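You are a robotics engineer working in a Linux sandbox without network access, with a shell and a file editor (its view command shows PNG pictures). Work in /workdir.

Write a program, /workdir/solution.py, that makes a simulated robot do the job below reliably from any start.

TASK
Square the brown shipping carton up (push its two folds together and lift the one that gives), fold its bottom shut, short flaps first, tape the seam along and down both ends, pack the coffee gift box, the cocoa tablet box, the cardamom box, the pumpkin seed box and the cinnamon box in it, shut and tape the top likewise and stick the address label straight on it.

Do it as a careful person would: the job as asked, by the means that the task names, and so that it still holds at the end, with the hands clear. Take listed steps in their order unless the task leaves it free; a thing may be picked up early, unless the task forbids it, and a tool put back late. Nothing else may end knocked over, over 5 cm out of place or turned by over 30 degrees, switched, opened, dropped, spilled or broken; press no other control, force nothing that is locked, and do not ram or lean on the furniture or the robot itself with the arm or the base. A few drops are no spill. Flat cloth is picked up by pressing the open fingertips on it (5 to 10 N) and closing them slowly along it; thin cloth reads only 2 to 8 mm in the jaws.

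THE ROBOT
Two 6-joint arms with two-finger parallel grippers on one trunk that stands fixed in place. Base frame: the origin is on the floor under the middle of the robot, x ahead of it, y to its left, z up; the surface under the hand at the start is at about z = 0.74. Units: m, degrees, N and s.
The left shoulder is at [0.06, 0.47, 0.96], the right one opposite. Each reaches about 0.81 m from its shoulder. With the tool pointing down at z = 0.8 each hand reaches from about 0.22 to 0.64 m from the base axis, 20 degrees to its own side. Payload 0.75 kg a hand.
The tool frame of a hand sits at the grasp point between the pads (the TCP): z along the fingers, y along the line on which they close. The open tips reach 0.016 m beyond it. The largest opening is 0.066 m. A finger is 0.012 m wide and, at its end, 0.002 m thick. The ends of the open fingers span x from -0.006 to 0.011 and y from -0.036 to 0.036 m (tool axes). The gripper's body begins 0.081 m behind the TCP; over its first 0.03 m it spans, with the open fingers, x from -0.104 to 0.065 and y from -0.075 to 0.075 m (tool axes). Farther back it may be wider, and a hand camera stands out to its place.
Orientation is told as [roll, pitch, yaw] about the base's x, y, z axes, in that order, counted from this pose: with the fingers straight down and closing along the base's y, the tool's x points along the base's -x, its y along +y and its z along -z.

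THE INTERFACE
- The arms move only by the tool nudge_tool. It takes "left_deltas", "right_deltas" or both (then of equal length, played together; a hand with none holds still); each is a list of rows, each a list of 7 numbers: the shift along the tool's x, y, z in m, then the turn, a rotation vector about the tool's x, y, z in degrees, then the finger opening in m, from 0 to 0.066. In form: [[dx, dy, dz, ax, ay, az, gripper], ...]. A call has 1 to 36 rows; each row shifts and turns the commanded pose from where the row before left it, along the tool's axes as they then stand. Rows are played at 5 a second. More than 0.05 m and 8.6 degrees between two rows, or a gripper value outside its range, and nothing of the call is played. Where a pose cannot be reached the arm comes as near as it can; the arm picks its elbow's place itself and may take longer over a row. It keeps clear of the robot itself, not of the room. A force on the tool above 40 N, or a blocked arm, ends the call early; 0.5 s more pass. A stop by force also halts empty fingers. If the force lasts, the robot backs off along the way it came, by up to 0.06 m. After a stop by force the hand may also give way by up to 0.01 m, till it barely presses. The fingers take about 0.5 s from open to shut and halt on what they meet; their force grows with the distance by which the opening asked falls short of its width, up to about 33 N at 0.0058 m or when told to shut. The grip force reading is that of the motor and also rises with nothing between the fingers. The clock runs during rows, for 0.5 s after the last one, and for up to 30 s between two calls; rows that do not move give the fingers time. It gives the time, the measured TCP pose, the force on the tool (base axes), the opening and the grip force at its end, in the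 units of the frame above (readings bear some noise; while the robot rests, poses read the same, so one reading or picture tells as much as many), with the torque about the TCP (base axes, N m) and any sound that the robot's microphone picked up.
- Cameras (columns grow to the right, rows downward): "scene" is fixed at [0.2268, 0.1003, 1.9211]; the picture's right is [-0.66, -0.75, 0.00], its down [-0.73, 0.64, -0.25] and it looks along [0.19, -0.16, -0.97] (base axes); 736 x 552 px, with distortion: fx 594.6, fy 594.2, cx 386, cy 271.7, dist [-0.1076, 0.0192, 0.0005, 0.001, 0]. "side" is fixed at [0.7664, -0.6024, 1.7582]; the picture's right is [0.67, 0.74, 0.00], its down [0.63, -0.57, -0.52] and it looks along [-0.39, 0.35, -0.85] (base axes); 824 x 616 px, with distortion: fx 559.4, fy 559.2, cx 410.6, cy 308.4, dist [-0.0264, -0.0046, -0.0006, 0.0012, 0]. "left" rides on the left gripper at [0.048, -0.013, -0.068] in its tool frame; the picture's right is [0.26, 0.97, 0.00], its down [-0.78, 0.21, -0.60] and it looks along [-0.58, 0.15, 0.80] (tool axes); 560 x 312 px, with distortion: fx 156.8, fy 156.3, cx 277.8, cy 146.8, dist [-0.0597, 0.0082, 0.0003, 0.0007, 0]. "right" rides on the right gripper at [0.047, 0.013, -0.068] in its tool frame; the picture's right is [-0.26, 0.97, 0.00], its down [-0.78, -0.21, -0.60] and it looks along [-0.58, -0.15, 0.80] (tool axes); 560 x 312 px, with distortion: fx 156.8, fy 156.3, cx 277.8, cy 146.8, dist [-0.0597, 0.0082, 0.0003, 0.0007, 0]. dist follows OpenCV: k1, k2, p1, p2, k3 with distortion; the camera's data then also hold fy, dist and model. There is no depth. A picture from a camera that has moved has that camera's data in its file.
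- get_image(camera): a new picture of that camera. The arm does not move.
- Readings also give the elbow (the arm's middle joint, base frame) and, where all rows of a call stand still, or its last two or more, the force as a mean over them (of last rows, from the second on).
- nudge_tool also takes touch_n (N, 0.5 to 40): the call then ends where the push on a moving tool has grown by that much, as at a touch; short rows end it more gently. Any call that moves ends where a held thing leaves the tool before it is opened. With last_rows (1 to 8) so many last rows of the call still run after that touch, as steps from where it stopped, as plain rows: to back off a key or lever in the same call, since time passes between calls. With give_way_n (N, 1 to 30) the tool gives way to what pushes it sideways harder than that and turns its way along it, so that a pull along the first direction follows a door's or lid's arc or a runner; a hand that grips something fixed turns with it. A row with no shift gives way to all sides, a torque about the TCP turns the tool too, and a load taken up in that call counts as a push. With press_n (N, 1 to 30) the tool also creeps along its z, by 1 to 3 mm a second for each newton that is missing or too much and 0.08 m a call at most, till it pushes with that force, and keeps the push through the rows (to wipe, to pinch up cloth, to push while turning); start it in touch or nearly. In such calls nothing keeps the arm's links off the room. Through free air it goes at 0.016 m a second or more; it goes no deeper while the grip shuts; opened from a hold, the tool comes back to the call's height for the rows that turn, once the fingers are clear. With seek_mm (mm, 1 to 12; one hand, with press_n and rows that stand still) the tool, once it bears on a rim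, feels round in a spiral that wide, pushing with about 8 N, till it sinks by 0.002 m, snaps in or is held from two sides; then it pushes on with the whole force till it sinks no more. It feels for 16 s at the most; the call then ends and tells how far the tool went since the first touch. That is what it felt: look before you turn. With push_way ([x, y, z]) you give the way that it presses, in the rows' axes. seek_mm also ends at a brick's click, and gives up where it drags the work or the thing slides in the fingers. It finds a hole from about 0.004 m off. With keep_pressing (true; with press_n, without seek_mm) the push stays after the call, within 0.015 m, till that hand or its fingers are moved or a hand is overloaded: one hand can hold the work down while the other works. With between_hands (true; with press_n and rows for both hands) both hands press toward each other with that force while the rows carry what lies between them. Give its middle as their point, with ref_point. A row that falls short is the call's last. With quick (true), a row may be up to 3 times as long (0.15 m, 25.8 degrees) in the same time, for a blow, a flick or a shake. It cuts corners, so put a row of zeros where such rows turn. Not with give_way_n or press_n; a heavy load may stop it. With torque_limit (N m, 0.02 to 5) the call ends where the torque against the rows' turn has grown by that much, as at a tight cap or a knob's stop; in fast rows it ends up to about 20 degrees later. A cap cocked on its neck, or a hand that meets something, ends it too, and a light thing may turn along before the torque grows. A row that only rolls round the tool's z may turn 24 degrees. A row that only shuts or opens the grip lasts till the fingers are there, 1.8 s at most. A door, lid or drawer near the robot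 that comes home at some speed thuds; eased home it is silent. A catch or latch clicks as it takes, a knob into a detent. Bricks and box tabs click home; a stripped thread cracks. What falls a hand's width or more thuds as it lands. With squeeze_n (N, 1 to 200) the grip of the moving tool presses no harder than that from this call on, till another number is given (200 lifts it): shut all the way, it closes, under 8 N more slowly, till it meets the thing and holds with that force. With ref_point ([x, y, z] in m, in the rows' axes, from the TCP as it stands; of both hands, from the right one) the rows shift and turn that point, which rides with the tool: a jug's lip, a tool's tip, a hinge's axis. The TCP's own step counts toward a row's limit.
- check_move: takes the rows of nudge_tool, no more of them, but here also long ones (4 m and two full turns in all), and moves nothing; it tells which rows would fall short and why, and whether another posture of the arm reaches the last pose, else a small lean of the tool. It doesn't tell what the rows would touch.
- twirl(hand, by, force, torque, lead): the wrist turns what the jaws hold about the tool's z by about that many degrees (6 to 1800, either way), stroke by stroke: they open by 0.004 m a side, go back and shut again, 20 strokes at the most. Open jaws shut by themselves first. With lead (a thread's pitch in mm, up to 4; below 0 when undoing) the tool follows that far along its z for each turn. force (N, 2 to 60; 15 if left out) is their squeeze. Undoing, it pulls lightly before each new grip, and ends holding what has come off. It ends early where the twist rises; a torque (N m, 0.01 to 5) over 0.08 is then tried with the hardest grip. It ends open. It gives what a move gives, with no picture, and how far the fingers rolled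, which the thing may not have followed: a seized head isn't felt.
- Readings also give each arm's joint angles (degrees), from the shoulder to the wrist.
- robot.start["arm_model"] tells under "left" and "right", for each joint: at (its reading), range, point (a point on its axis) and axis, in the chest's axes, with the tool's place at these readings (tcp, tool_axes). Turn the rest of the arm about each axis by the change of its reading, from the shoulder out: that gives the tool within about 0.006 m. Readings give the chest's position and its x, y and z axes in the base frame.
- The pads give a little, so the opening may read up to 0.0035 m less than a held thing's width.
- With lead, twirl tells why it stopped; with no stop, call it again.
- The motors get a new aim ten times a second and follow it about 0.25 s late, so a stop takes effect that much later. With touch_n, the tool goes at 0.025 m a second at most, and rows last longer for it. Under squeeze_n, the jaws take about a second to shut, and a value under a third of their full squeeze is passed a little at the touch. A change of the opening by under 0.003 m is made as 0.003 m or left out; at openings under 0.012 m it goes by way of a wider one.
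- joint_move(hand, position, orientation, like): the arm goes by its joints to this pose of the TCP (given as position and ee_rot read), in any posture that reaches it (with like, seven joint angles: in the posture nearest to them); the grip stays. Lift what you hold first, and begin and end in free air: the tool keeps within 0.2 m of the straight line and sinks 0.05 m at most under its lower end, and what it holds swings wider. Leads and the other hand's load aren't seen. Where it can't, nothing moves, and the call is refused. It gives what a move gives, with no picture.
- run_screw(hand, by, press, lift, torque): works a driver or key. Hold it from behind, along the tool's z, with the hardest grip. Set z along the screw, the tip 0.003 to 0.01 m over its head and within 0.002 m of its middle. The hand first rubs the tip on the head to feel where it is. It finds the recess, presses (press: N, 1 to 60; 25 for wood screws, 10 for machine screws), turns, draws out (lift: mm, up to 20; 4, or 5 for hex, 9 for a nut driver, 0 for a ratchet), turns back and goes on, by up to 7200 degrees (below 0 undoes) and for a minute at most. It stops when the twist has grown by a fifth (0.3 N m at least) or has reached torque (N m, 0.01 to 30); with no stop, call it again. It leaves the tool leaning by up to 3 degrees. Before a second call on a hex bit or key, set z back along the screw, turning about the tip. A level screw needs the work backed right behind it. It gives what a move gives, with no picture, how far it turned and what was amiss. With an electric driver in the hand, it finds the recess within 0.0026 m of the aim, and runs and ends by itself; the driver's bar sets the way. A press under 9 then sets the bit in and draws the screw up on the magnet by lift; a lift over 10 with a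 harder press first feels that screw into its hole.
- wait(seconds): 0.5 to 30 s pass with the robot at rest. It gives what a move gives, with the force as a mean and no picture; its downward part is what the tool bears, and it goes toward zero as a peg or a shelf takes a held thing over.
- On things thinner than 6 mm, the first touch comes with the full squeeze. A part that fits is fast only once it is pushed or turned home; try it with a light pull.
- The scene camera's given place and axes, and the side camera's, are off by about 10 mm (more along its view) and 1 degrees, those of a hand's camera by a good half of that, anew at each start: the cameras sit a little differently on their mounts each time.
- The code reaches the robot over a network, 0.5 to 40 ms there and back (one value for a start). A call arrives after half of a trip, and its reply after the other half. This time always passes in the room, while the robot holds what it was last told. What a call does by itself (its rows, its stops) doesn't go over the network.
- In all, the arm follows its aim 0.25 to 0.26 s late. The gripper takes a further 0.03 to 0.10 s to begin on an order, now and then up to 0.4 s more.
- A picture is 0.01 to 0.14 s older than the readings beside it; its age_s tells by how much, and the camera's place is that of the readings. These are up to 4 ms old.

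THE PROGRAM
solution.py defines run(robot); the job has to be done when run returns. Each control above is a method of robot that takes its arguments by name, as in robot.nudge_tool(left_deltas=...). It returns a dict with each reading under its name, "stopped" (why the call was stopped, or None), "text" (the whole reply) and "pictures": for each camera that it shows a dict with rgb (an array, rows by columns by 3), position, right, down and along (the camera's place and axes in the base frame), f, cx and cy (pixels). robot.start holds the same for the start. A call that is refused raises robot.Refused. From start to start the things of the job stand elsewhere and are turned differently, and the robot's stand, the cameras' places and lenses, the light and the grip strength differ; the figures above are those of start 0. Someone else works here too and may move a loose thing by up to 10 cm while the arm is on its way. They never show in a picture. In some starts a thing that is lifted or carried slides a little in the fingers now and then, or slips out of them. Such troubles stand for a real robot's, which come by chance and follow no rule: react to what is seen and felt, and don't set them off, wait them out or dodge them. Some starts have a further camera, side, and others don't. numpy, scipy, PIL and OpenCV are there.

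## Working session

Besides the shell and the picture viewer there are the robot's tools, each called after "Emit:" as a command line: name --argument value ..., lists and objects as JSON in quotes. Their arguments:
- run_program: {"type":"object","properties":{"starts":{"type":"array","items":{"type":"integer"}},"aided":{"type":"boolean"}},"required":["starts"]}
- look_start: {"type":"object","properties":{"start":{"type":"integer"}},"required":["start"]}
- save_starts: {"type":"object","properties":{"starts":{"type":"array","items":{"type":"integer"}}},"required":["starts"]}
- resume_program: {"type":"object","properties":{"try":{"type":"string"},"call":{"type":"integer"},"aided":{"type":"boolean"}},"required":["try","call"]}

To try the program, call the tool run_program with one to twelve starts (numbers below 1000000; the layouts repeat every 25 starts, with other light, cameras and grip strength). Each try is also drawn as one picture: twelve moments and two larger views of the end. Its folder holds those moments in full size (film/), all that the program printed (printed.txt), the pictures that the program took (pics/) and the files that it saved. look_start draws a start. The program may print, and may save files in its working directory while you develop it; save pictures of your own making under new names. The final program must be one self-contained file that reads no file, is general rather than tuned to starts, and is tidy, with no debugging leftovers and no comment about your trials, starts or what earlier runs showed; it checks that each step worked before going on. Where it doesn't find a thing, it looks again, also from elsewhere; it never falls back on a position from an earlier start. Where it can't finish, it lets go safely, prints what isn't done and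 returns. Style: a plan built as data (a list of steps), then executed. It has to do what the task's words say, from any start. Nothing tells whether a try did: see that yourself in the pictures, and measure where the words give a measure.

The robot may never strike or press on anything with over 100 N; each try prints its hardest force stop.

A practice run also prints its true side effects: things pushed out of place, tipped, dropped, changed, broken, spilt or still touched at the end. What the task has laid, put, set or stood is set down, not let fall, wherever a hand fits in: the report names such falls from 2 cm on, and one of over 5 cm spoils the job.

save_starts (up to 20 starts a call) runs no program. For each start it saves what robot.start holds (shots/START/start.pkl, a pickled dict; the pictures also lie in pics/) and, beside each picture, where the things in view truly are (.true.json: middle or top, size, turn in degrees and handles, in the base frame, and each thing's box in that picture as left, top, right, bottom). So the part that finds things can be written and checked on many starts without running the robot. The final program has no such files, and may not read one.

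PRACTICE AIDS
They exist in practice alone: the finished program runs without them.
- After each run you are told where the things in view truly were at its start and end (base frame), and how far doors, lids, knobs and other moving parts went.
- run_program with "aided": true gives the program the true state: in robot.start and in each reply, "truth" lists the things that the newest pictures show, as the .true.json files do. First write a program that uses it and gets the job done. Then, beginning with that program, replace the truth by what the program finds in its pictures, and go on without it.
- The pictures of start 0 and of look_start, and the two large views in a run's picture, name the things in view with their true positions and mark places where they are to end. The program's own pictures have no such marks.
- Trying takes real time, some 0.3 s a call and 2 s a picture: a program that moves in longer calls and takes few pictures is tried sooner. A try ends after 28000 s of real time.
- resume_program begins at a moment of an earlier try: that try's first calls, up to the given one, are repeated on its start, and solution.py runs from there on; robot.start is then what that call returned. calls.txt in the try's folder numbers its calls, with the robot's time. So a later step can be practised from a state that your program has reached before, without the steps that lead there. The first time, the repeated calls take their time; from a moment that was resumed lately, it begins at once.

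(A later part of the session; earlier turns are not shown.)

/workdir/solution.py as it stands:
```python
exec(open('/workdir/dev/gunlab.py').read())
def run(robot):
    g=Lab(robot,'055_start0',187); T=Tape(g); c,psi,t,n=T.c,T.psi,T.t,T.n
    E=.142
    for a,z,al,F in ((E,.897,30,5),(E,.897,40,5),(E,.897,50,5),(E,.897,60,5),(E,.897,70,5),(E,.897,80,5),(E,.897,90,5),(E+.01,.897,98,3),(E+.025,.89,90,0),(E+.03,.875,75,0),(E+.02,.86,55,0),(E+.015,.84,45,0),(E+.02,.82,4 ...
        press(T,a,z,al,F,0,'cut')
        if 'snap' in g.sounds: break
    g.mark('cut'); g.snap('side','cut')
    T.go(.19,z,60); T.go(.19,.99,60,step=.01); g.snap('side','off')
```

```bash
cd /workdir && cat dev/lab.py dev/shots.py dev/clash.py dev/gunlab.py dev/truth.py tools/dry.py
```

```text
"""development harness round the real library"""
import sys,glob,pickle,os,copy
for f in sorted(glob.glob('/workdir/src/[a-y]_*.py')): exec(compile(open(f).read(),f,'exec'))
sys.path.insert(0,'/workdir/dev')
from truth import carton_truth,describe,gun_truth
np.set_printoptions(precision=4,suppress=True,linewidth=200)
def log(*a):
    with open('log.txt','a') as f: print(*a,file=f)
def mm(v): return (np.asarray(v)*1000).round(0).astype(int)
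def loadall(f):
    o=[]; f=open(f,'rb')
    try:
        while 1: o.append(pickle.load(f))
    except EOFError: return o
class Lab(Rig):
    def __init__(s,robot,run=None,call=0):
        s.n=call; s.pic=0; s.truth={}; s.mem={}; s.dry=type(robot).__name__=='Mock'; s.lastr=None
        D=loadall('/workdir/runs/%s/data.pkl'%run) if run else None
        if run and s.dry: robot.dry(run,call,D)
        Rig.__init__(s,robot); s.take(robot.start)
        if run:
            st,r=[d for d in D if d[1].get('n',0)<=call][-1]
            if 'arms' in st:
                for k,a in s.arms.items(): a.__dict__.update(st['arms'][k]); a.read(robot.start)
                s.mem=st['mem']
            else:
                for k,a in s.arms.items(): a.sent=Pose(*st[k][:2]); a.goal=Pose(a.p,a.R,st[k][2]); a.old=st[k]
    def take(s,r):
        if 'truth' in r: s.truth={t['name'].replace('brown shipping ',''):t for t in r['truth']}
    def save(s):
        if s.lastr is None: return
        st={'arms':{k:{a:(tuple(b) if isinstance(b,Pose) else b) for a,b in v.__dict__.items()} for k,v in s.arms.items()},'mem':s.mem}
        with open('data.pkl','ab') as f: pickle.dump((st,{'n':s.n,**{k:v for k,v in s.lastr.items() if k!='pictures'}}),f)
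    def call(s,name,**kw):
        s.n+=1; k=len(s.sounds)
        r=Rig.call(s,name,**kw); s.take(r)
        if 'left_position' in r: s.lastr=r
        if r.get('stopped'): log('STOP',s.n,r['stopped'][:90])
        if s.sounds[k:] and not s.mem.get('mute'): log('SND',s.n,*s.sounds[k:])
        if 'out of reach' in r['text']: log('REACH',s.n)
        return r
    def play(s,rows):
        r=Rig.play(s,rows); s.save(); return r
    def anchor(s,*a): Rig.anchor(s,*a); s.save()
    def mark(s,name): s.save(); log('MARK',name,s.n)
    def angles(s,tag=''): log(tag,describe(s.truth))
    def snap(s,cam,tag):
        r=s.call('get_image',camera=cam); P=r['pictures'][cam]; s.pic+=1; nm='im%02d_%s_%s'%(s.pic,tag,cam)
        cv2.imwrite(nm+'.png',P['rgb'][:,:,::-1]); pickle.dump((P,s.truth,{k:v for k,v in r.items() if k not in('pictures','truth')}),open(nm+'.pkl','wb')); return P
_init=Lab.__init__
def _fix(s,*a,**k):
    _init(s,*a,**k)
    for v in s.arms.values(): v.goal=Pose(*v.goal); v.sent=Pose(*v.sent)
Lab.__init__=_fix
exec(open('/workdir/dev/clash.py').read())
exec(open('/workdir/dev/lab.py').read())
import json
def shot(s):
    r=pickle.load(open('/workdir/shots/%d/start.pkl'%s,'rb')); T={}
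    for f in glob.glob('/workdir/shots/%d/pics/*.true.json'%s):
        for t in json.load(open(f))['things']: T[t['name'].replace('brown shipping ','')]=t
    return r,T
def montage(ims,cols,name='m',scale=1):
    h=max(i.shape[0] for i in ims); w=max(i.shape[1] for i in ims); ims=list(ims)+[np.zeros((1,1,3),np.uint8)]*(-len(ims)%cols)
    P=[cv2.copyMakeBorder(np.uint8(i),0,h-i.shape[0],0,w-i.shape[1],0) for i in ims]
    M=np.vstack([np.hstack(P[i:i+cols]) for i in range(0,len(P),cols)])
    cv2.imwrite('/workdir/tmp/%s.png'%name,cv2.resize(M,None,fx=scale,fy=scale,interpolation=cv2.INTER_AREA)[:,:,::-1])
"""clearance checks (new library)"""
def boxpts(x0,x1,y0,y1,z0,z1,h=.012):
    a=[np.linspace(u,v,max(2,int((v-u)/h)+2)) for u,v in((x0,x1),(y0,y1),(z0,z1))]
    G=np.stack(np.meshgrid(*a,indexing='ij'),-1); m=np.ones(G.shape[:3],bool); m[1:-1,1:-1,1:-1]=0; return G[m]
def hand_parts(s,g):
    F=[]
    for z in np.arange(.016,-.082,-.008):
        w=min(.029,.006+(.016-z)*.33); o=min(.027,.002+(.016-z)*.4)
        F+=[(x,k*(g/2+y),z) for x in(-w,0,w) for y in(0,o) for k in(-1,1)]
    F=np.array(F)
    return dict(tip=F[F[:,2]>-.012],finger=F[F[:,2]<=-.012],rail=boxpts(-.025,.025,-.075,.075,-.107,-.081),motor=boxpts(-.045,.03,-.027,.027,-.225,-.1),
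      d405=boxpts(-.113,-.04,-.023,.023,-.145,-.098),cam=boxpts(.03,.065,min(0,.03*s),max(0,.03*s),-.1,-.075))
def gunpts():
    a=np.radians(np.arange(0,360,15)); ring=lambda c,r:np.array([(c[0]+r*np.cos(t),c[1]+r*np.sin(t),z) for t in a for z in(-.028,0,.028)])
    P=np.vstack([boxpts(-.0625,.0625,-.015,.015,-.012,.012),ring((.124,.024),.054),ring((.23,-.028),.02),boxpts(.06,.24,-.04,0,-.028,.028)])
    return (P-vec(.045,0,0))@(DOWN@rot_z(180))
def body(arm,P,gun=False):
    D={n:P.p+X_@P.R.T for n,X_ in hand_parts(arm.sign,.066 if P.gap is None else P.gap).items()}
    q=arm.joints_for(P)
    if q is not None:
        e,w,*_=arm.links(q); u=unit(w-e); a=unit(np.cross(u,vec(.3,.5,.8))); b=np.cross(u,a)
        D['fore']=np.array([p+.035*(a*cos(t)+b*sin(t)) for p in np.linspace(e,w,16) for t in range(0,360,45)])
    if gun: D['gun']=P.p+gunpts()@P.R.T
    return D
def gap2(L,R,gun=False):
    A=body(Arm('left'),L); B=body(Arm('right'),R,gun); best=(9,'','')
    for n,x in A.items():
        T=cKDTree(x)
        for m,y in B.items(): best=min(best,(T.query(y)[0].min(),n,m))
    return '%.0f %s-%s'%(best[0]*1000,*best[1:])
def boxdist(X_,b):
    d=np.abs((X_-b[0])@b[1])-b[2]; return np.linalg.norm(np.maximum(d,0),axis=1)+np.minimum(d.max(1),0)
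FIX={'table':(vec(.65,0,.70),np.eye(3),vec(.43,1,.04)),'plate':(vec(-.1,0,.80),np.eye(3),vec(.27,.7,.03))}
def panels(R,t,th,fl={}):
    d=vec(0,-cos(th),sin(th)); A=vec(0,-.12,.0015); B=vec(0,.12,.0015); P={}
    for n,c,e,h,hh in(('f',vec(0,0,.0015),Y,.12,.051),('b',vec(0,0,.0015)+.17*d,-Y,.12,.051),('r',A+.085*d,-d,.085,.047),('l',B+.085*d,d,.085,.047)):
        nin=np.cross(X,e); P[n]=(t+R@c,R@np.c_[X,e,nin],vec(hh,h,.002))
        for m,s in(('b',-1),('t',1)):
            a=fl.get(n+m,0); u=s*X*cos(a)+nin*sin(a)
            P[n+m]=(t+R@(c+s*hh*X+.0425*u),R@np.c_[u,e,np.cross(u,e)],vec(.0425,h-.002,.002))
    return P
def clear(side,P,B={},lim=.012,skip=('tip',),gun=False):
    arm=Arm(side); q=arm.joints_for(P); out=[]
    if q is None: return ['UNREACH']
    if not within_limits(q,3): out.append('LIMIT%s'%q.round(0))
    for n,x in body(arm,P,gun).items():
        if n in skip: continue
        for m,b in {**B,**FIX}.items():
            d=boxdist(x,b).min()
            if d<lim: out.append('%s-%s:%.0f'%(n,m,d*1000))
    return out
exec(open('/workdir/dev/lab.py').read())
ROL=vec(.185,-.028,0)
GRIP=DOWN@rot_z(180)
def gpose(rol,ty,al,tw=0):
    G=rot_z(ty+180)@rot_x(90)@rot_z(-al); return Pose(rol-G@ROL,G@rot_y(tw)@GRIP,0)
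def trueroller(g):
    t=gun_truth(g.truth)
    if not t: return None,None
    d=t['d']; z=-g.right.R[:,2]; z=unit(z-d*(d@z)); y=np.cross(z,d); G=np.c_[d,y,z]@rot_z(-10.2)
    return t['h']+G@vec(.23,-.028,0),G
def stand(g):
    C=carton_truth(g.truth); return flat(C['c']),yaw_of(C['R'][:,1])
def seamhold(c,psi,z,al,gap=.066,side=0,back=38,out=0):
    t=heading(psi); n=heading(psi-90)
    return tips_at(c+al*t+side*n+z*Z,aim(-Z-tan(back)*t-tan(out)*n,y=n),gap)
class Tape:
    def __init__(s,g,c=None,psi=None):
        s.g=g; s.c,s.psi=stand(g); s.t=heading(s.psi); s.n=heading(s.psi-90); s.M=np.array([s.t,s.n,Z]); s.off=g.mem.get('off',np.zeros(3)); g.mem['mute']=1
    def go(s,a,z,al,tag='',n=0,step=.004,rest=0,yaw=0):
        g=s.g; k=len(g.sounds); g.move(right=gpose(s.c+a*s.t+z*Z+n*s.n+s.off,s.psi+yaw,al,g.mem.get('tw',0)),step=step,turn=3,rest=rest)
        r,G=trueroller(g)
        if r is not None and not g.dry:
            x=-G[:,0]; log(tag,g.n,'nom',mm((a,z)),round(al),'true',mm(s.M@(r-s.c)),'al %.0f'%np.degrees(np.arctan2(x[2],x@s.t)),'ax',np.degrees(s.M@G[:,2])[[0,2]].round().astype(int),'lag',mm(s.M@g.right.lag),*g.sounds[k:])
    def cal(s,a,z,al):
        g=s.g; s.go(a,z,al,rest=1,step=.01); g.settle('right'); r,_=trueroller(g)
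        if not g.dry: s.off=s.off+s.c+a*s.t+z*Z-r; g.mem['off']=s.off; log('off',mm(s.M@s.off))

def pickgun(g,h=vec(.387,-.453,.769),yaw=5):
    a=g.right; p=h+.045*heading(yaw); y=min(yaw,yaw_of(p-a.shoulder)-11); M=rot_z(y); R=M@GRIP
    g.move(right=Pose(flat(p)+.86*Z,R,.055),by_joints=True); g.anchor('right'); g.move(right=Pose(flat(p)+.80*Z)); g.settle('right')
    g.move(right=Pose(flat(p)+.767*Z),step=.008); g.settle('right'); g.grip(right=0); rep(g,'shut')
    for P in rollup(a,a.goal.p,y): g.move(right=P,step=.012,turn=4,rest=0); rep(g,'roll')
    g.move(right=shifted(a.goal,.07*Z)); rep(g,'up')
    g.settle('right'); log('trim',a.trim.round(1))
    hang=lambda q1,q2,q3:a.pose_at(vec(q1,q2,q3,0,90-q2-q3,0))
    g.move(right=[gpose(vec(.48,-.40,1.0),165,75),hang(20,0,65)],step=.02,turn=5); rep(g,'high')
    g.move(right=hang(20,0,118),step=.015,turn=5); rep(g,'low'); g.settle('right'); log('trim',a.trim.round(1))
def rep(g,tag):
    t=gun_truth(g.truth); a=g.right
    if t and not g.dry:
        d=(a.R@GRIP.T).T@t['d']; log(tag,g.n,'tilt',t['tilt'],'in %.1f be %.1f'%(np.degrees(np.arcsin(d[1]))-10.2,np.degrees(np.arctan2(d[2],d[0]))),'gap',a.gap,'lag',mm(a.lag),a.q.round(0))
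    else: log('DRY',tag,a.q.round(0))

def rollup(a,p0,y):
    C=vec(.193,-.036,-.029); c=p0+rot_z(y)@C; out=[]; pit=0
    for ro,least in((0,12),(6,24),(16,34),(30,42),(45,48),(60,52),(75,56),(90,60)):
        for pit in np.arange(max(pit,least),90,1.):
            G=rot_z(y)@rot_y(pit)@rot_x(ro); P=Pose(c-G@C-(.19*(1-cos(pit))+(p0[0]-.40)*min(1,ro/30))*heading(y),G@GRIP,0)
            q=a.joints_for(P,vec(0,0,0,45,90,-170))
            if -173<q[5]<0: break
        out.append(P)
    return out

def yielded(al,Fa,Fz):
    """roller displacement (t,z) and pitch change under the contact force"""
    u=vec(-sin(al+8.6),cos(al+8.6)); F=vec(Fa,Fz); s=(u@F)/280
    return F/500+s*u,-np.degrees(s/.187)
def press(T,a,z,al,Fa,Fz,tag='',**k):
    d,da=yielded(al,Fa,Fz); log('  want',mm((a,z)),al,end='') if 0 else None
    # command: TCP shifted by the arm's give, gun pitched by its own give
    T.go(a-d[0],z-d[1],al-da,'w%d,%d,%d'%(a*1000,z*1000,al)+tag,**k)
"""development only: the carton's full pose from the aided truth"""
import numpy as np
from scipy.spatial.transform import Rotation as Rot
from scipy.optimize import least_squares
def carton_truth(T):
    T={k.replace('brown shipping ',''):v for k,v in T.items()}
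    th=None
    for n in('right wall','left wall','back wall'):
        if 'carton '+n in T: th=T['carton '+n]['now']; th=180-th if n=='back wall' else th; break
    def model(th):
        t=np.radians(th); d=np.array([0,-np.cos(t),np.sin(t)]); nr=np.array([0,-np.sin(t),-np.cos(t)]); z0=.0015; h=.0018
        A=np.array([0,-.12,z0]); B=np.array([0,.12,z0]); C=A+.17*d; D=B+.17*d; X=np.array([1.,0,0]); Y=np.array([0,1.,0])
        W={'front':(np.zeros(3),.051,Y),'back':((C+D)/2+[0,0,h],.051,-Y),'right':(A+.085*d+h*nr,.047,-d),'left':(B+.085*d-h*nr,.047,d)}
        P=[];Q=[]
        def add(a,b): P.append(a);Q.append(b)
        def addv(a,b): VP.append(a);VQ.append(b)
        VP=[];VQ=[]
        if 'carton' in T: add(np.zeros(3),T['carton']['centre'])
        if 'carton inside' in T: add(np.array([-.045,0,.0865]),T['carton inside']['top'])
        for n,(c,x,ax) in W.items():
            t=T.get('carton %s wall'%n)
            if t: add(c,t['centre']); add({'right':A,'back':C,'left':D}[n],t['pivot']); addv(-X,t['axis'])
            for e,s in(('bottom',-1),('top',1)):
                t=T.get('carton %s %s flap'%(n,e))
                if t: add(c+s*x*X,t['pivot']); addv(-s*ax,t['axis'])
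        return map(np.array,(P,Q,VP,VQ))
    def fit(th):
        P,Q,VP,VQ=model(th)
        if len(P)<2 or len(VP)<1: return None
        R=Rot.align_vectors(np.r_[Q-Q.mean(0),VQ*.1],np.r_[P-P.mean(0),VP*.1])[0].as_matrix(); t=Q.mean(0)-R@P.mean(0)
        return np.abs(P@R.T+t-Q).mean()+.1*np.abs(VP@R.T-VQ).mean(),R,t,th
    F=[f for f in map(fit,[th] if th is not None else np.arange(2,178,1.)) if f]
    if not F: return None
    e,R,t,th=min(F,key=lambda f:f[0])
    fl={''.join(w[0] for w in n.split()[1:3]):v['now'] for n,v in T.items() if n.endswith('flap')}
    c=t+R@np.array([0,-.085*np.cos(np.radians(th)),.0015+.085*np.sin(np.radians(th))])
    return dict(R=R,t=t,c=c,th=th,fl=fl,err=e)
def describe(T):
    C=carton_truth(T); s=''
    if C:
        R=C['R']; s='th=%.1f c=%s top=%s long=%s '%(C['th'],C['c'].round(3),R[:,0].round(2),R[:,1].round(2))+' '.join('%s=%.0f'%(k,v) for k,v in sorted(C['fl'].items(),key=lambda kv:kv[0][::-1]) if abs(v)>.5 or C['th']>20)
    return s
def gun_truth(T):
    t=T.get('red tape gun')
    if not t: return None
    c=np.array(t['centre']); h=np.array(t['handles'][0]); return dict(c=c,h=h,d=(c-h)/np.linalg.norm(c-h),tilt=t['tilt'],yaw=t['yaw'],z=t['foot_top_z'])
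"""kinematic dry run of solution.py (world frozen): catches reach errors"""
import warnings; warnings.simplefilter('ignore')
import sys,os,runpy,pickle,glob,shutil; sys.path.insert(0,'/workdir/dev')
from core0 import *
class Mock:
    class Refused(Exception): pass
    def __init__(s): s.load(pickle.load(open('/workdir/shots/%s/start.pkl'%(sys.argv[1] if len(sys.argv)>1 else 0),'rb'))); s.start['truth']=json.load(open('/workdir/shots/%s/pics/000_side.true.json'%(sys.argv[1] if len(sys.argv)>1 else 0)))['things']
    def load(s,r,cmd=None):
        s.start=s.r=dict(r); s.c={k:[V(*r[k+'_position']),rpy2R(r[k+'_ee_rot'])] if cmd is None else list(cmd[k][:2]) for k in SG}
    def dry(s,run,call,D):
        c=[d for d in D if d[1].get('n',0)<=call and 'truth' in d[1]]
        if c: s.load(c[-1][1],c[-1][0] if 'arms' not in c[-1][0] else {k:v['sent'] for k,v in c[-1][0]['arms'].items()})
        else:
            P,T,r=pickle.load(open(os.environ['IM'],'rb')); r['truth']=list(T.values()); s.load(r,[d for d in D if d[1]['time_s']<=r['time_s']+.05][-1][0])
    def out(s,**k):
        r=dict(s.r,stopped=None,text='',**k)
        for k in SG:
            q=ik(k,*s.c[k],np.delete(V(*s.r[k+'_joint angles']),2))
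            r[k+'_position']=list(s.c[k][0]); r[k+'_ee_rot']=list(R2rpy(s.c[k][1]))
            if q is not None: r[k+'_joint angles']=list(np.insert(q,2,0))
        s.r=r; return r
    def nudge_tool(s,**kw):
        for k in SG:
            for d in kw.get(k+'_deltas',[]):
                assert np.linalg.norm(d[:3])<=.05 and np.linalg.norm(d[3:6])<=8.6,d
                p,R=s.c[k]; s.c[k]=[p+R@V(*d[:3]),R@vr(d[3:6])]; s.out()
        return s.out()
    def joint_move(s,hand,position,orientation,like=None):
        s.c[hand]=[V(*position),rpy2R(orientation)]
        if like is not None: s.r[hand+'_joint angles']=like
        return s.out()
    def get_image(s,camera): return s.out(pictures={camera:{'rgb':np.zeros((4,4,3),np.uint8)}})
    def wait(s,seconds): return s.out()
shutil.rmtree('/workdir/tmp/dry',ignore_errors=True); os.makedirs('/workdir/tmp/dry'); os.chdir('/workdir/tmp/dry')
try: runpy.run_path('/workdir/solution.py')['run'](Mock()); print('dry ok')
except Exception as e:
    import traceback; print([ (f.lineno,f.name) for f in traceback.extract_tb(e.__traceback__)[1:]],repr(e))
os.system("grep -E 'warn|DRY' log.txt | cut -c1-160 | head -%s"%os.environ.get('N',12))
```

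```bash
cd /workdir && cat dev/sqx.py dev/fold.py; for r in 026 029 032 034 037 038 039 040 041 042; do echo "=== $r"; cat runs/${r}_start0/solution.py; done
```

```text
from core0 import *
def frame(g):
    C=carton_truth(g.truth); c=C['t'].copy(); c[2]=0; return c,Rz(np.degrees(np.arctan2(C['R'][1,0],C['R'][0,0])))
def pop(g):
    c,M=frame(g)
    RL=M@aim([0,-sd(15),-cd(15)],x=[0,1,0]); RR=lambda l:M@aim([0,sd(l),-cd(l)],x=[0,-1,0]); op=.04
    L=lambda d,z,x=0:tip(c+M@V(x,.12+d,z),RL,op); R=lambda d,z,x=0:tip(c+M@V(x,-.29-d,z),RR(0),op)
    g.go(left=L(.02,.80),right=R(.015,.82),joint=True)
    g.go(left=L(.02,.76),right=R(.012,.76)); g.go(left=L(.02,.738),right=R(.012,.738),hold=1,v=.004)
    g.go(left=L(-.014,.737,-.012),right=R(-.022,.742,-.005),v=.004,hold=3); g.angles('push'); g.show()
    for z in (.012,.024,.036,.048):
        g.go(right=R(-.022-z*.4,.742+z,-.005),v=.004,hold=2); g.angles('  z %.3f F %.0f'%(g.p('right')[2],g.F('right')[1]))
    if carton_truth(g.truth)['th']<4: return False
    g.go(left=L(0,.737,-.004),right=R(-.02,.80),v=.004); g.angles('relax')
    def arc(a,r,l=0,dz=0): return tip(c+M@V(0,-.12-.17*cd(a)+r,.745+.17*sd(a)+dz),RR(l),op)
    for a,r,l,dz in((25,.012,0,0),(45,.005,0,-.003),(55,0,10,-.008)):
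        g.go(right=arc(a,r,l,dz),v=.005,hold=1); g.angles('  a%d F %.0f %.0f'%(a,g.F('left')[1],g.F('right')[1]))
    g.mark('pop'); return True
def pinch(R,t,th,side,tau=30,s=.09,back=0,g=.05,x=-.112):
    d=V(0,-cd(th),sd(th)); p=V(x,.12 if side=='left' else -.12,.0015)+s*d
    z=V(cd(tau),0,0)-sd(tau)*d; Q=aim(z,x=-d)
    return (t+R@(p-back*z),R@Q,g)
def backgrip(th,psi=45,pitch=10,back=0,g=.04,x=-.114,y=None,flip=1):
    """tool pose in the carton frame for pinching the back bottom flap"""
    p=V(x,-.085*cd(th) if y is None else y,.0033+.17*sd(th)); z=V(cd(psi)*cd(pitch),sd(psi)*cd(pitch),-sd(pitch))
    Q=aim(z,x=flip*V(sd(psi),-cd(psi),0)); return p-back*z,Q,g
def inw(R,t,P): return (t+R@P[0],R@P[1],P[2])
def corners(C,h=0):
    R,t,th=C['R'],C['t'],C['th']; d=V(0,-cd(th),sd(th)); A=V(h,-.12,.0015); B=V(h,.12,.0015)
    return dict(A=t+R@A,B=t+R@B,C=t+R@(A+.17*d),D=t+R@(B+.17*d))
def hd(a): return V(cd(a),sd(a),0)
def yawof(v): return np.degrees(np.arctan2(v[1],v[0]))
def lean(yaw,pitch,across=True,flip=1):
    """tool pointing toward yaw, pitch below level; across: fingers side by side"""
    z=hd(yaw)*cd(pitch)-V(0,0,sd(pitch))
    return aim(z,y=flip*hd(yaw+90)) if across else aim(z,y=flip*(hd(yaw)*sd(pitch)+V(0,0,cd(pitch))))
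def diag(th): return np.sqrt(.24**2+.17**2+2*.24*.17*cd(th))
from sqx import *
from geo import *
Z=V(0,0,1)
def standing(g,*exp):
    if exp and type(g.robot).__name__=='Mock': g.warn=False; return exp
    C=carton_truth(g.truth); return V(*C['c'][:2],0),yawof(C['R'][:,1]),C['th']
def shortpinch(c,psi,th,side,z,gap,tilt,s=0,flip=1):
    """pinch of a short flap of the carton standing on its top flaps; tilt: wrist toward the front wall"""
    d=hd(psi-180+th); p=c+(.12 if side=='left' else -.12)*hd(psi)+s*d+z*Z
    return (p,aim(-Z*cd(tilt)+d*sd(tilt),x=flip*d),gap)
def flaptip(c,out,half,zh,a,r,off=0,along=0):
    """point on a flap whose wall faces yaw out"""
    n=hd(out); return c+half*n+zh*Z+r*(Z*cd(a)-n*sd(a))+(off+.002)*(n*cd(a)+Z*sd(a))+along*hd(out+90)
def toward(side,p,deg):
    """tool z leaning so that the wrist goes toward the shoulder"""
    u=SH[side]-p; u[2]=0; return -Z*cd(deg)-unit(u)*sd(deg)
def comfy(side,ptip,x,maxr=.575,z0=None):
    for deg in range(0,60,2):
        z=toward(side,ptip,deg) if z0 is None else unit(z0+toward(side,ptip,deg)+Z)
        if np.linalg.norm(ptip-.2157*z-SH[side])<maxr: break
    return aim(z,x=x)
def shortpush(c,psi,zh,a,r,off=0,dz=0,gap=.066,al=0):
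    T={}
    for k,out in(('left',psi),('right',psi+180)):
        p=flaptip(c,out,.12,zh,a,r,off+.005*cd(min(a,90)),al)+dz*Z
        T[k]=tip(p,comfy(k,p,-hd(out)),gap)
    return T
def longpush(c,psi,zh,a,r,off=0,dz=0,along=(0,0)):
    T={}
    for k,out,al in(('left',psi-90,along[0]),('right',psi+90,along[1])):
        p=flaptip(c,out,.085,zh,a,r,off+.005*cd(min(a,90)))+dz*Z+al*hd(psi)
        T[k]=tip(p,comfy(k,p,-hd(out)),0)
    return T
def seq(L): return {k:[t[k] for t in L] for k in L[0]}
def push(c,out,half,zh,a,r,pitch,off=0,dz=0,gap=.066,al=0):
    p=flaptip(c,out,half,zh,a,r,off+.005*abs(sd(pitch-a)),al)+dz*Z
    return tip(p,lean(out+180,pitch),gap)
def straddle(c,psi,th,zh,a,r,off=0,dz=0,gap=.03,pitch=70):
    f=c-.085*hd(psi-180+th); T={}
    for k,out in(('left',psi),('right',psi+180)):
        T[k]=push(f,out,.12,zh,a,r,pitch,off,dz,gap)
    return T
def deep(c,psi,zh,a,r,off=0,dz=0,pitch=82,sides=('left','right')):
    T={}
    for k,out in(('left',psi),('right',psi+180)):
        p=flaptip(c,out,.12,zh,a,r,off+.005*abs(sd(pitch-a)))+dz*Z
        if k in sides: T[k]=tip(p,lean(out+180,pitch,flip=-1),0)
    return T
def longs(c,psi,zh,a,r,off=0,dz=0,pitch=42):
    T={}
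    for k,out,yw in(('left',psi-90,psi+180),('right',psi+90,psi)):
        p=flaptip(c,out,.085,zh,a,r,off+np.interp(a,[0,30,90],[.012,.003,.004]))+dz*Z
        T[k]=tip(p,lean(yw,pitch),0)
    return T
def err(g): g.log('     e',[((g.p(k)-g.cmd[k][0])*1000).round(0) for k in SG],[g.F(k).round(0) for k in SG])
def longpinch(c,psi,z,gap,s=.05,tilt=30):
    T={}
    for k,sg in(('left',1),('right',-1)):
        e=sg*hd(psi); t=tilt if k=='left' else -8
        T[k]=(c+sg*.085*hd(psi-90)+(s*.6 if k=='left' else .03)*e+z*Z,aim(-Z*cd(t)-e*sd(t),x=e),gap)
    return T
def longs2(c,psi,zh,a,r,off=0,dz=0):
    T={}; o=np.interp(a,[0,45,90],[28,22,12])
    p=flaptip(c,psi-90,.085,zh,a,r,off+.002)+dz*Z; z=unit(-Z-np.tan(np.radians(38))*hd(psi)-np.tan(np.radians(o))*hd(psi-90))
    T['left']=tip(p,aim(z,y=hd(psi-90)),0)
    p=flaptip(c,psi+90,.085,zh,a,r,off+.004)+dz*Z
    T['right']=tip(p,lean(psi-90,90-o-8),0)
    return T
def seamhold(c,psi,z,al,gap=.066,side=0,back=38,out=0,flip=1):
    """left fingertips across the seam"""
    t=hd(psi); n=hd(psi-90); zz=unit(-Z-np.tan(np.radians(back))*t-np.tan(np.radians(out))*n)
    return tip(c+al*t+side*n+z*Z,aim(zz,y=flip*n),gap)
def reachz(side,ptip,z,way,maxr=.565):
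    """lean z further along way until the wrist is within reach"""
    for d in np.arange(0,1.5,.02):
        zz=unit(unit(z)-d*way)
        if np.linalg.norm(ptip-.2157*zz-SH[side])<maxr: break
    return zz
def longs3(c,psi,zh,a,r,off=0,dz=0,al=0):
    T={}; o=np.interp(a,[0,45,90],[28,24,14]); t=hd(psi); n=hd(psi-90)
    p=flaptip(c,psi-90,.085,zh,a,r,off+.002)+dz*Z+al*t; z=unit(-Z-np.tan(np.radians(25))*t-np.tan(np.radians(o))*n)
    T['left']=tip(p,aim(reachz('left',p,z,t),y=n),0)
    p=flaptip(c,psi+90,.085,zh,a,r,off+.004)+dz*Z-al*t
    T['right']=tip(p,lean(psi-90,90-o-8),0)
    return T
=== 026
import sys; sys.path.insert(0,'/workdir/dev')
from sqx import *
from geo import *
def run(robot):
    g=resumed2(robot,'022_start0',12); g.snap('side','a'); g.warn=False
    c,M=frame(g); RR=lambda l:M@aim([0,sd(l),-cd(l)],x=[0,-1,0]); op=.04
    RL=lambda l:M@aim([0,-sd(l),-cd(l)],x=[0,1,0])
    sh=lambda a:-.08*np.clip((a-25)/50,0,1)
    L=lambda a,s:tip(c+M@V(-.005,.122+s,.741),RL(np.clip(a-40,15,47)))
    A=lambda a,s,dz:tip(c+M@V(0,s-.12-.17*cd(a)-.008,.745+.17*sd(a)-dz),RR(0),op)
    for a in (35,45,55,65,75,85,90,95):
        g.go(left=L(a,sh(a)),right=A(a,sh(a),.005+.035*np.clip((a-35)/50,0,1)),v=.006,hold=1); g.angles('a%d'%a)
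    g.show(); g.snap('side','top')
    for a in (80,70,60,50,40,30):
        g.go(right=A(a,-.08,.03),v=.008,hold=1); g.angles('back%d'%a)
    p=g.cmd['left'][0]; q=g.cmd['right'][0]
    g.go(left=(p+V(0,.03,.02),None),right=(q+V(0,-.03,.01),None),v=.01); g.angles('off')
    g.go(left=(p+V(0,.07,.17),None),right=(q+V(0,-.06,.15),None)); g.angles('off'); g.mark('set')
    g.call('wait',seconds=30); g.angles('30s')
    g.snap('side','e')
=== 029
import sys; sys.path.insert(0,'/workdir/dev')
from sqx import *
from geo import *
def run(robot):
    g=resumed2(robot,'026_start0',30); g.snap('side','a'); g.angles('s')
    C=carton_truth(g.truth); R,t,th=C['R'],C['t'],C['th']
    G0=V(-.136+.035,-.085,.0033+.17*sd(th)); E=V(.136,0,0)
    def P(b,pitch,gap,back=0,d=V(0,0,0)):
        z=V(cd(pitch),0,-sd(pitch)); Q=aim(z,x=[0,FL,0])
        return (t+R@(E+Ry(b)@(G0-E)-back*z)+d,R@Q,gap)
    FL=1
    for FL in (1,-1): g.log(FL,[ik('right',*P(b,p,0)[:2],V(0,0,0,0,90,0)).round(0) for b,p in((0,45),(45,45))])
    FL=-1
    g.go(left=(V(.35,.25,1.05),DOWN,.066),joint=True)
    g.go(right=P(0,45,.066,.06,V(0,0,.06)),joint=True)
    T=P(0,45,.066,.06); g.go(right=T,hold=1); settle(g,2,right=T); g.show()
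    off=g.cmd['right'][0]-T[0]
    g.go(right=P(0,45,.066,0,off),v=.01,hold=1); g.angles('in'); g.show(); g.snap('right','in')
    for b,gap in((10,.05),(20,.04),(30,.025),(40,0)):
        g.go(right=P(b,45,gap,0,off),v=.012,hold=1); g.angles('b%d'%b)
    g.go(right=(None,None),hold=3); g.show(); g.snap('side','b')
    for b in (55,70,80,90):
        g.go(right=P(b,b,0,0,off+V(-.22*(b-40)/50,.08*(b-40)/50,.02)),v=.015,w=4,hold=1); g.angles('b%d'%b)
    g.snap('side','c'); g.show(); g.mark('hang')
    g.go(right=(g.cmd['right'][0]+V(0,0,-.03),None),v=.005,hold=1); g.angles('down'); g.show(); g.mark('down')
=== 032
import sys; sys.path.insert(0,'/workdir/dev')
from sqx import *
from geo import *
def run(robot):
    g=resumed2(robot,'029_start0',49); g.snap('side','a'); g.angles('s')
    p=g.cmd["right"][0]+V(.0,.02,0)
    g.go(right=(p,None),hold=1); g.go(right=(p+V(0,0,-.014),None),v=.004,hold=1); g.show(); g.angles('down')
    g.go(right=(None,None,.03),hold=2); g.go(right=(p+V(-.008,-.08,.045),None)); g.angles('free'); g.mark('stand')
    for top in (90,120,150):
        C=carton_truth(g.truth); K=corners(C); u=K['B']-K['C']; u[2]=0; a=yawof(u); c=V(*C['c'][:2],.89); op=.03
        def cup(th,back=0,up=0):
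            r=diag(th)/2-op/2/np.tan(np.radians(th/2))+back+.004
            return dict(left=tip(c+r*hd(a)+V(0,0,up),lean(a+180,50),op),right=tip(c-r*hd(a)+V(0,0,up),lean(a,50),op))
        th=C['th']; pen=op/2/np.tan(np.radians(th/2))
        g.go(**cup(th,pen+.02,.14 if top==90 else 0),joint=True); T=cup(th,pen+.015); g.go(**T,hold=1); settle(g,1,**T); g.show()
        for t in list(np.arange(th,top-10,20))+[top]:
            g.go(**cup(t,-.004),v=.008,hold=1); g.angles('  t%d'%t)
        g.show(); g.snap('side','top%d'%top); g.mark('top%d'%top)
        g.go(**cup(30,.05),v=.008,hold=2); g.angles('rel')
=== 034
import sys; sys.path.insert(0,'/workdir/dev')
from fold import *
def run(robot):
    g=resumed2(robot,'032_start0',54); g.snap('side','a'); g.angles('s')
    g.go(right=(g.cmd['right'][0]+V(0,-.03,.05),None)); c,psi,th=standing(g)
    def both(c,psi,th,z,gap,back=0):
        T=dict(left=shortpinch(c,psi,th,'left',z,gap,14,.01,-1),right=shortpinch(c,psi,th,'right',z,gap,25,-.01,-1))
        return T
    T=both(c,psi,th,1.05,.04)
    T['left']=(T['left'][0]+.03*hd(psi+th),T['left'][1],.04)
    g.log('DRY',[ik(k,*t[:2]) for k,t in T.items()])
    g.go(**T,joint=True,hold=1); g.snap('left','pre'); g.snap('right','pre'); g.snap('side','pre'); c,psi,th=standing(g); g.angles('pre')
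    T=both(c,psi,th,1.033,.04); g.go(**T,hold=1); settle(g,1,**T); g.show()
    T=both(c,psi,th,.985,.04); g.go(**T,v=.01,hold=1); g.show()
    g.go(**both(c,psi,th,.985,0),hold=3); g.angles('pinch'); g.show()
    c1=V(.42,-.06,0)
    for u,p,t in((.2,90,60),(.4,95,90),(.6,100,115),(.8,103,132),(.9,120,110),(1,140,90)):
        g.go(**both(c+(c1-c)*u,p,t,1.0,0),v=.012,w=5,hold=1); g.angles('  t%d'%t)
    g.show()
    g.go(**both(c1,140,90,.98,0),v=.005,hold=1); g.go(**both(c1,140,90,.98,.03),hold=2); g.angles('rel'); g.show(); g.mark('square'); g.snap('side','sq')
=== 037
import sys; sys.path.insert(0,'/workdir/dev')
from fold import *
def run(robot):
    g=resumed2(robot,'034_start0',64); g.snap('side','a'); g.angles('s')
    c,psi,th=standing(g)
    both=lambda c,psi,th,z,gap:dict(left=shortpinch(c,psi,th,'left',z,gap,14,.01,-1),right=shortpinch(c,psi,th,'right',z,gap,25,-.01,-1))
    c1=V(.41,-.015,0)
    g.go(**seq([both(c+(c1-c)*u,p,t,1.0,0) for u,p,t in((.5,88,60),(1,92,90),(1,85,120),(1,80,143))]),v=.012,w=5,hold=2); g.angles('over')
    g.go(**both(c1,92,92,1.0,0),w=5,hold=1); g.angles('back')
    g.go(**both(c1,92,92,.98,0),v=.005,hold=1); g.go(**both(c1,92,92,.98,.03),hold=2); g.angles('rel')
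    g.go(**{k:(g.cmd[k][0]-.07*g.cmd[k][1][:,2],None) for k in SG}); g.mark('square')
    c,psi,th=standing(g,c1,92,90)
    def S(a,r,off=0,dz=0):
        pitch=np.interp(a,[0,30,90],[55,55,85])
        return dict(left=push(c,psi,.12,.923,a,r,pitch,off,dz),right=push(c,psi+180,.12,.923,a,r,pitch,off,dz))
    T=S(0,.06,.04,.06); g.log('DRY',[ik(k,*t[:2]).round(0) for k,t in T.items()])
    g.go(**T,joint=True); T=S(0,.06,.015); g.go(**T,hold=1); settle(g,1,**T); g.show(); g.mark('pre')
    for a in (0,15,30,45,60,75,90):
        g.go(**S(a,.06),v=.006,hold=1); g.angles('a%d'%a)
        if a in(15,45,90): g.snap('side','a%d'%a); g.show()
    g.mark('s90')
    g.go(**seq([S(a,.06) for a in np.linspace(90,25,5)]),v=.012,hold=2); g.angles('  rel')
=== 038
import sys; sys.path.insert(0,'/workdir/dev')
from fold import *
def run(robot):
    g=resumed2(robot,'037_start0',70); g.snap('side','a'); g.angles('s')
    c,psi,th=standing(g)
    S=lambda a,r,*x:straddle(c,psi,th,.923,a,r,*x)
    T=S(0,.06,.04,.06); g.log('DRY',[ik(k,*t[:2]).round(0) for k,t in T.items()])
    g.go(**T,joint=True); T=S(0,.065,.02); g.go(**T,hold=1); settle(g,1,**T); g.show(); g.mark('pre')
    for a in (0,15,30,45,60,75,88):
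        g.go(**S(a,.065),v=.006,hold=1); g.angles('a%d'%a)
        if a in(15,45,88): g.snap('side','a%d'%a)
        g.log('     e',[((g.p(k)-g.cmd[k][0])*1000).round(0) for k in SG],[g.F(k).round(0) for k in SG])
    g.mark('s90')
    g.go(**seq([S(a,.065) for a in np.linspace(90,15,5)]),v=.012,hold=2); g.angles('  rel')
=== 039
import sys; sys.path.insert(0,'/workdir/dev')
from fold import *
def run(robot):
    g=resumed2(robot,'038_start0',85); g.snap('side','a'); g.angles('s')
    c,psi,th=standing(g)
    g.go(**{k:(g.cmd[k][0]+V(0,-.03*SG[k],.06),None) for k in SG})
    D=lambda *x,**k:deep(c,psi,.923,*x,**k)
    T=D(30,.06,.01,.06,pitch=65); g.log('DRY',[ik(k,*t[:2]).round(0) for k,t in T.items()])
    g.go(**T,joint=True); T=D(35,.06,.012,pitch=70); g.go(**T,hold=1); settle(g,1,**T); g.mark('pre')
    for a,r,p in ((50,.06,72),(70,.06,78),(90,.055,82),(110,.05,84),(130,.045,86),(145,.04,86)):
        g.go(**D(a,r,pitch=p),v=.006,hold=1); g.angles('a%d'%a); err(g)
    g.snap('side','deep')
    g.go(**seq([D(a,.05) for a in(110,80,50)]),v=.012,hold=2); g.angles('  rel')
    g.go(**D(30,.06,.01,.06,pitch=65)); g.mark('short')
    c,psi,th=standing(g); L=lambda *x:longs(c,psi,.927,*x)
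    g.go(**{k:(t[0]-.08*t[1][:,2],t[1],0) for k,t in L(0,.065,.015).items()},joint=True); T=L(0,.065,.015); g.go(**T,hold=1); settle(g,1,**T); g.mark('pre')
    for a in (0,15,30,45,60,75,90,97):
        g.go(**L(a,.062),v=.006,hold=1); g.angles('L%d'%a); err(g)
        if a in(30,97): g.snap('side','a%d'%a)
    g.mark('long')
=== 040
import sys; sys.path.insert(0,'/workdir/dev')
from fold import *
def run(robot):
    g=resumed2(robot,'039_start0',99); g.snap('side','a'); g.angles('s')
    c,psi,th=standing(g)
    D=lambda *x,**k:deep(c,psi,.923,*x,**k)
    g.go(**seq([D(a,r,pitch=p) for a,r,p in((70,.06,78),(90,.055,82),(110,.05,86))]),v=.012)
    for a,r,p in ((140,.045,92),(160,.045,98),(175,.045,103),(190,.045,104)):
        g.go(**D(a,r,pitch=p),v=.006,hold=1); g.angles('a%d'%a); err(g); g.log('DRY gap',hands_gap(g.cmd['left'],g.cmd['right']))
    g.snap('side','deep')
    g.go(**seq([D(a,.05,pitch=p) for a,p in((140,92),(110,86),(80,82),(50,75))]),v=.012,hold=2); g.angles('  rel')
    g.go(**D(30,.06,.01,.06,pitch=65)); g.mark('short')
    c,psi,th=standing(g); L=lambda *x:longs(c,psi,.927,*x)
    g.go(**{k:(t[0]-.08*t[1][:,2],t[1],0) for k,t in L(0,.065,.015).items()},joint=True); T=L(0,.065,.015); g.go(**T,hold=1); settle(g,1,**T); g.mark('pre')
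    for a in (0,15,30,45,60,75,90,97):
        g.go(**L(a,.062),v=.006,hold=1); g.angles('L%d'%a); err(g)
        if a in(30,97): g.snap('side','a%d'%a)
        if np.linalg.norm(g.p('left')-g.cmd['left'][0])>.035: break
    g.mark('long')
=== 041
import sys; sys.path.insert(0,'/workdir/dev')
from fold import *
def run(robot):
    g=resumed2(robot,'040_start0',108); g.snap('side','a'); g.angles('s')
    c,psi,th=standing(g)
    T=longpinch(c,psi,.99,.04,.07); U={k:(t[0]-.07*t[1][:,2],t[1],.04) for k,t in T.items()}
    g.log('DRY',[ik(k,*t[:2]).round(0) for k,t in U.items()])
    g.go(**U,joint=True,hold=1); settle(g,1,**U); g.go(**T,v=.01,hold=1); g.go(**longpinch(c,psi,.99,0,.07),hold=3); g.show()
    c1=V(.425,-.05,0)
    g.go(**seq([longpinch(c+(c1-c)*u,psi+(140-psi)*u,1.005,0,.07) for u in(0,.25,.5,.75,1)]),v=.012,w=5,hold=1)
    g.go(**longpinch(c1,140,.982,0,.07),v=.005,hold=1); T=longpinch(c1,140,.982,.03,.07); g.go(**T,hold=2); g.angles('turned')
    g.go(**{k:(t[0]-.08*t[1][:,2],None) for k,t in T.items()}); g.mark('turned')
    c,psi,th=standing(g,c1,140,90); L=lambda *x:longs2(c,psi,.927,*x)
    T=L(0,.065,.03,.06); g.log('DRY',[ik(k,*t[:2]).round(0) for k,t in T.items()])
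    g.go(**T,joint=True); T=L(0,.065,.015); g.go(**T,hold=1); settle(g,1,**T); g.mark('pre')
    for a in (0,15,30,45,60,75,90,100):
        g.go(**L(a,.062),v=.006,hold=1); g.angles('L%d'%a); err(g)
        if a in(30,100): g.snap('side','a%d'%a)
        if np.linalg.norm(g.p('left')-g.cmd['left'][0])>.035: break
    g.mark('long'); g.log('DRY gap',hands_gap(g.cmd['left'],g.cmd['right']))
=== 042
import sys; sys.path.insert(0,'/workdir/dev')
from fold import *
from gunx import *
def run(robot):
    g=resumed2(robot,'041_start0',130); g.snap('side','a'); g.angles('s')
    c,psi,th=standing(g); t=hd(psi); n=hd(psi-90)
    g.go(right=tip(c-.045*n-.035*t+.912*Z,lean(psi-90,60),0),left=seamhold(c,psi,.912,.02,0,.02,out=14),v=.006,hold=1); g.angles('slide'); err(g)
    g.go(left=seamhold(c,psi,.922,.04,.05,.0,out=14),v=.006,hold=3); g.angles('open'); err(g)
    g.go(left=seamhold(c,psi,.912,.05,.05,-.004,out=0),v=.006,hold=1); g.angles('level'); err(g)
    g.go(right=tip(c-.09*n-.05*t+1.03*Z,lean(psi-90,60),0),v=.015,hold=1); g.angles('free'); err(g); g.mark('held'); g.snap('side','held')
    g.go(right=(V(.40,-.42,.98),DOWN,.05),joint=True); g.snap('side','b')
    pickgun(g,40); g.go(right=(g.cmd['right'][0]+.08*Z,None)); g.mark('gun')
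    T=gpose(c-.19*t+.90*Z,psi,90); g.log('DRY',ik('right',*T[:2]).round(0),g.q('right'))
    g.go(right=T,joint=True,v=.015,w=5,hold=1); settle(g,1,right=T); gun(g,'pre'); g.mark('pre'); g.snap('side','pre'); g.snap('right','pre'); g.snap('left','pre')
```

```bash
cd /workdir && for r in 050 051 055 057; do echo "=== $r"; cat runs/${r}_start0/solution.py; done; sed -n 1,200p dev/core0.py | grep -n "def " 
```

```text
=== 050
exec(open('/workdir/dev/gunlab.py').read())
def run(robot):
    g=Lab(robot,'044_start0',147); g.anchor('right'); a=g.right; P=a.goal
    F=lambda:vec(*g.lastr['right_contact_force']).round(0)
    for d in(.01*Z,-.01*Z,-.01*X,.01*X):
        for step in(.003,.01):
            g.move(right=shifted(P,d),step=step); log(mm(d),step,F(),mm(a.lag),a.q.round(0)); g.move(right=P,step=step); log('     back',F(),mm(a.lag))
    P=shifted(P,.1*Z-.02*X); g.move(right=P,step=.005)
    for step in(.005,.01,.02,.03):
        g.move(right=shifted(P,-.06*X),step=step); log(step,F(),mm(a.lag),a.q.round(0)); g.move(right=P,step=step); log('     back',F(),mm(a.lag),a.q.round(0))
=== 051
exec(open('/workdir/dev/gunlab.py').read())
def run(robot):
    g=Lab(robot,'042_start0',135); g.anchor('right'); g.move(right=Pose(vec(.36,-.3,1.05),DOWN),by_joints=True); g.snap('side','a'); T=Tape(g)
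    pickgun(g); g.mark('gun')
    g.move(right=gpose(T.c-.18*T.t+.93*Z,T.psi,85),step=.015); rep(g,'near'); g.settle('right'); log('trim',g.right.trim.round(1)); g.mark('near'); g.snap('side','near')
=== 055
exec(open('/workdir/dev/gunlab.py').read())
def run(robot):
    g=Lab(robot,'051_start0',163); T=Tape(g); c,psi,t,n=T.c,T.psi,T.t,T.n; g.mem['tw']=6
    g.left.goal=Pose(g.left.p-.025*Z,g.left.R,.05); g.left.goal_q=g.left.joints_for(g.left.goal); g.left.trim=np.zeros(6)
    g.move(left=seamhold(c,psi,.90,.0,.05,back=48),step=.004,turn=2); log('left',mm(T.M@(g.left.tips-c))); g.angles()
    T.cal(-.17,.885,85); T.cal(-.16,.885,85); g.mark('cal')
    E=.142; S=.949
    for x in((-E,.885,84,-5,0),(-E,.925,82,-5,-2),(-.136,.943,80,-4.5,3),(-.122,S,78,-3,6),(-.09,S,76,-3,6)): press(T,*x); g.angles('   ') if 0 else None
    g.angles(); g.mark('top'); g.snap('side','top')
    g.move(left=seamhold(c,psi,.965,.02,.05,0,back=48),step=.008); g.anchor('left')
    H=lambda z:tips_at(c+.066*n+.02*t+z*Z,aim(-Z-.75*n-.7*t,y=n),0)
    g.move(left=[seamhold(c,psi,.965,.02,0,.066,back=45,out=30),H(.965)]); g.move(left=H(.908),step=.008); g.mark('side'); log('DRY',g.left.reach(g.left.goal),mm(g.left.lag))
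    for x in((-.04,S,66,-3,6),(.02,S,52,-3,5),(.08,S,38,-3,5),(.115,S,30,-3,5)): press(T,*x)
    g.angles(); g.mark('end')
    for x in((.132,S-.002,28,-2,4),(.146,.935,28,0,3),(E,.92,28,3,3),(E,.90,28,5,3),(E,.88,28,5,3)): press(T,*x)
    g.angles(); g.mark('down'); g.snap('side','down')
    for al in (36,44,52,60): press(T,E,.88,al,5,3,'cut')
    T.go(.17,.88,60); T.go(.17,.97,60,step=.01); g.snap('side','off')
    g.move(left=H(1.0)); g.snap('scene','off')
=== 057
exec(open('/workdir/dev/gunlab.py').read())
def run(robot):
    g=Lab(robot,'055_start0',187); T=Tape(g); c,psi,t,n=T.c,T.psi,T.t,T.n
    E=.142
    for a,z,al,F in ((E,.897,30,5),(E,.897,40,5),(E,.897,50,5),(E,.897,60,5),(E,.897,70,5),(E,.897,80,5),(E,.897,90,5),(E+.01,.897,98,3),(E+.025,.89,90,0),(E+.03,.875,75,0),(E+.02,.86,55,0),(E+.015,.84,45,0),(E+.02,.82,45,0)):
        press(T,a,z,al,F,0,'cut')
        if 'snap' in g.sounds: break
    g.mark('cut'); g.snap('side','cut')
    T.go(.19,z,60); T.go(.19,.99,60,step=.01); g.snap('side','off')
6:def V(*a): return np.array(a,float)
7:def unit(v): v=np.asarray(v,float); return v/np.linalg.norm(v)
8:def Rx(a): return Rot.from_euler('x',a,degrees=True).as_matrix()
9:def Ry(a): return Rot.from_euler('y',a,degrees=True).as_matrix()
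10:def Rz(a): return Rot.from_euler('z',a,degrees=True).as_matrix()
12:def rpy2R(r): return Rot.from_euler('xyz',r,degrees=True).as_matrix()@DOWN
13:def R2rpy(R): return Rot.from_matrix(R@DOWN.T).as_euler('xyz',degrees=True)
14:def rv(R): return Rot.from_matrix(R).as_rotvec(degrees=True)
15:def vr(v): return Rot.from_rotvec(v,degrees=True).as_matrix()
16:def aim(z,y=None,x=None):
24:def fk(side,q):
28:def wrap(a): return (a+180)%360-180
29:def ik(side,p,R,near=None):
41:def ok(q,m=2): return q is not None and (q>LO+m).all() and (q<HI-m).all()
43:    def __init__(s,robot,state=None):
49:    def take(s,r):
53:    def log(s,*a): print(*a,file=s.logf,flush=True)
54:    def p(s,k): return V(*s.r[k+'_position'])
55:    def R(s,k): return rpy2R(s.r[k+'_ee_rot'])
56:    def q(s,k): return np.delete(V(*s.r[k+'_joint angles']),2)
57:    def F(s,k): return V(*s.r[k+'_contact_force'])
58:    def gap(s,k): return s.r[k+'_finger_gap']
59:    def call(s,name,**kw):
67:    def mark(s,name):
69:    def show(s,tag='',sides=('left','right')):
72:    def angles(s,tag=''):
74:    def snap(s,cam,tag):
79:    def rows(s,k,path):
84:    def play(s,paths,**kw):
102:    def go(s,left=None,right=None,v=0.03,w=7,hold=0,joint=False,**kw):
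130:def settle(g,n=2,**T):
133:def project(P,X):
137:def rays(P,uv):
141:def onz(P,uv,z):
143:def campose(side,c,target,up=(0,0,1),roll=0):
149:def tip(p,R,g=None): return (V(*p)-.016*R[:,2],R,g)
150:def sd(a): return np.sin(np.radians(a))
151:def cd(a): return np.cos(np.radians(a))
152:def load(f):
157:def resumed(robot,run,call):
```

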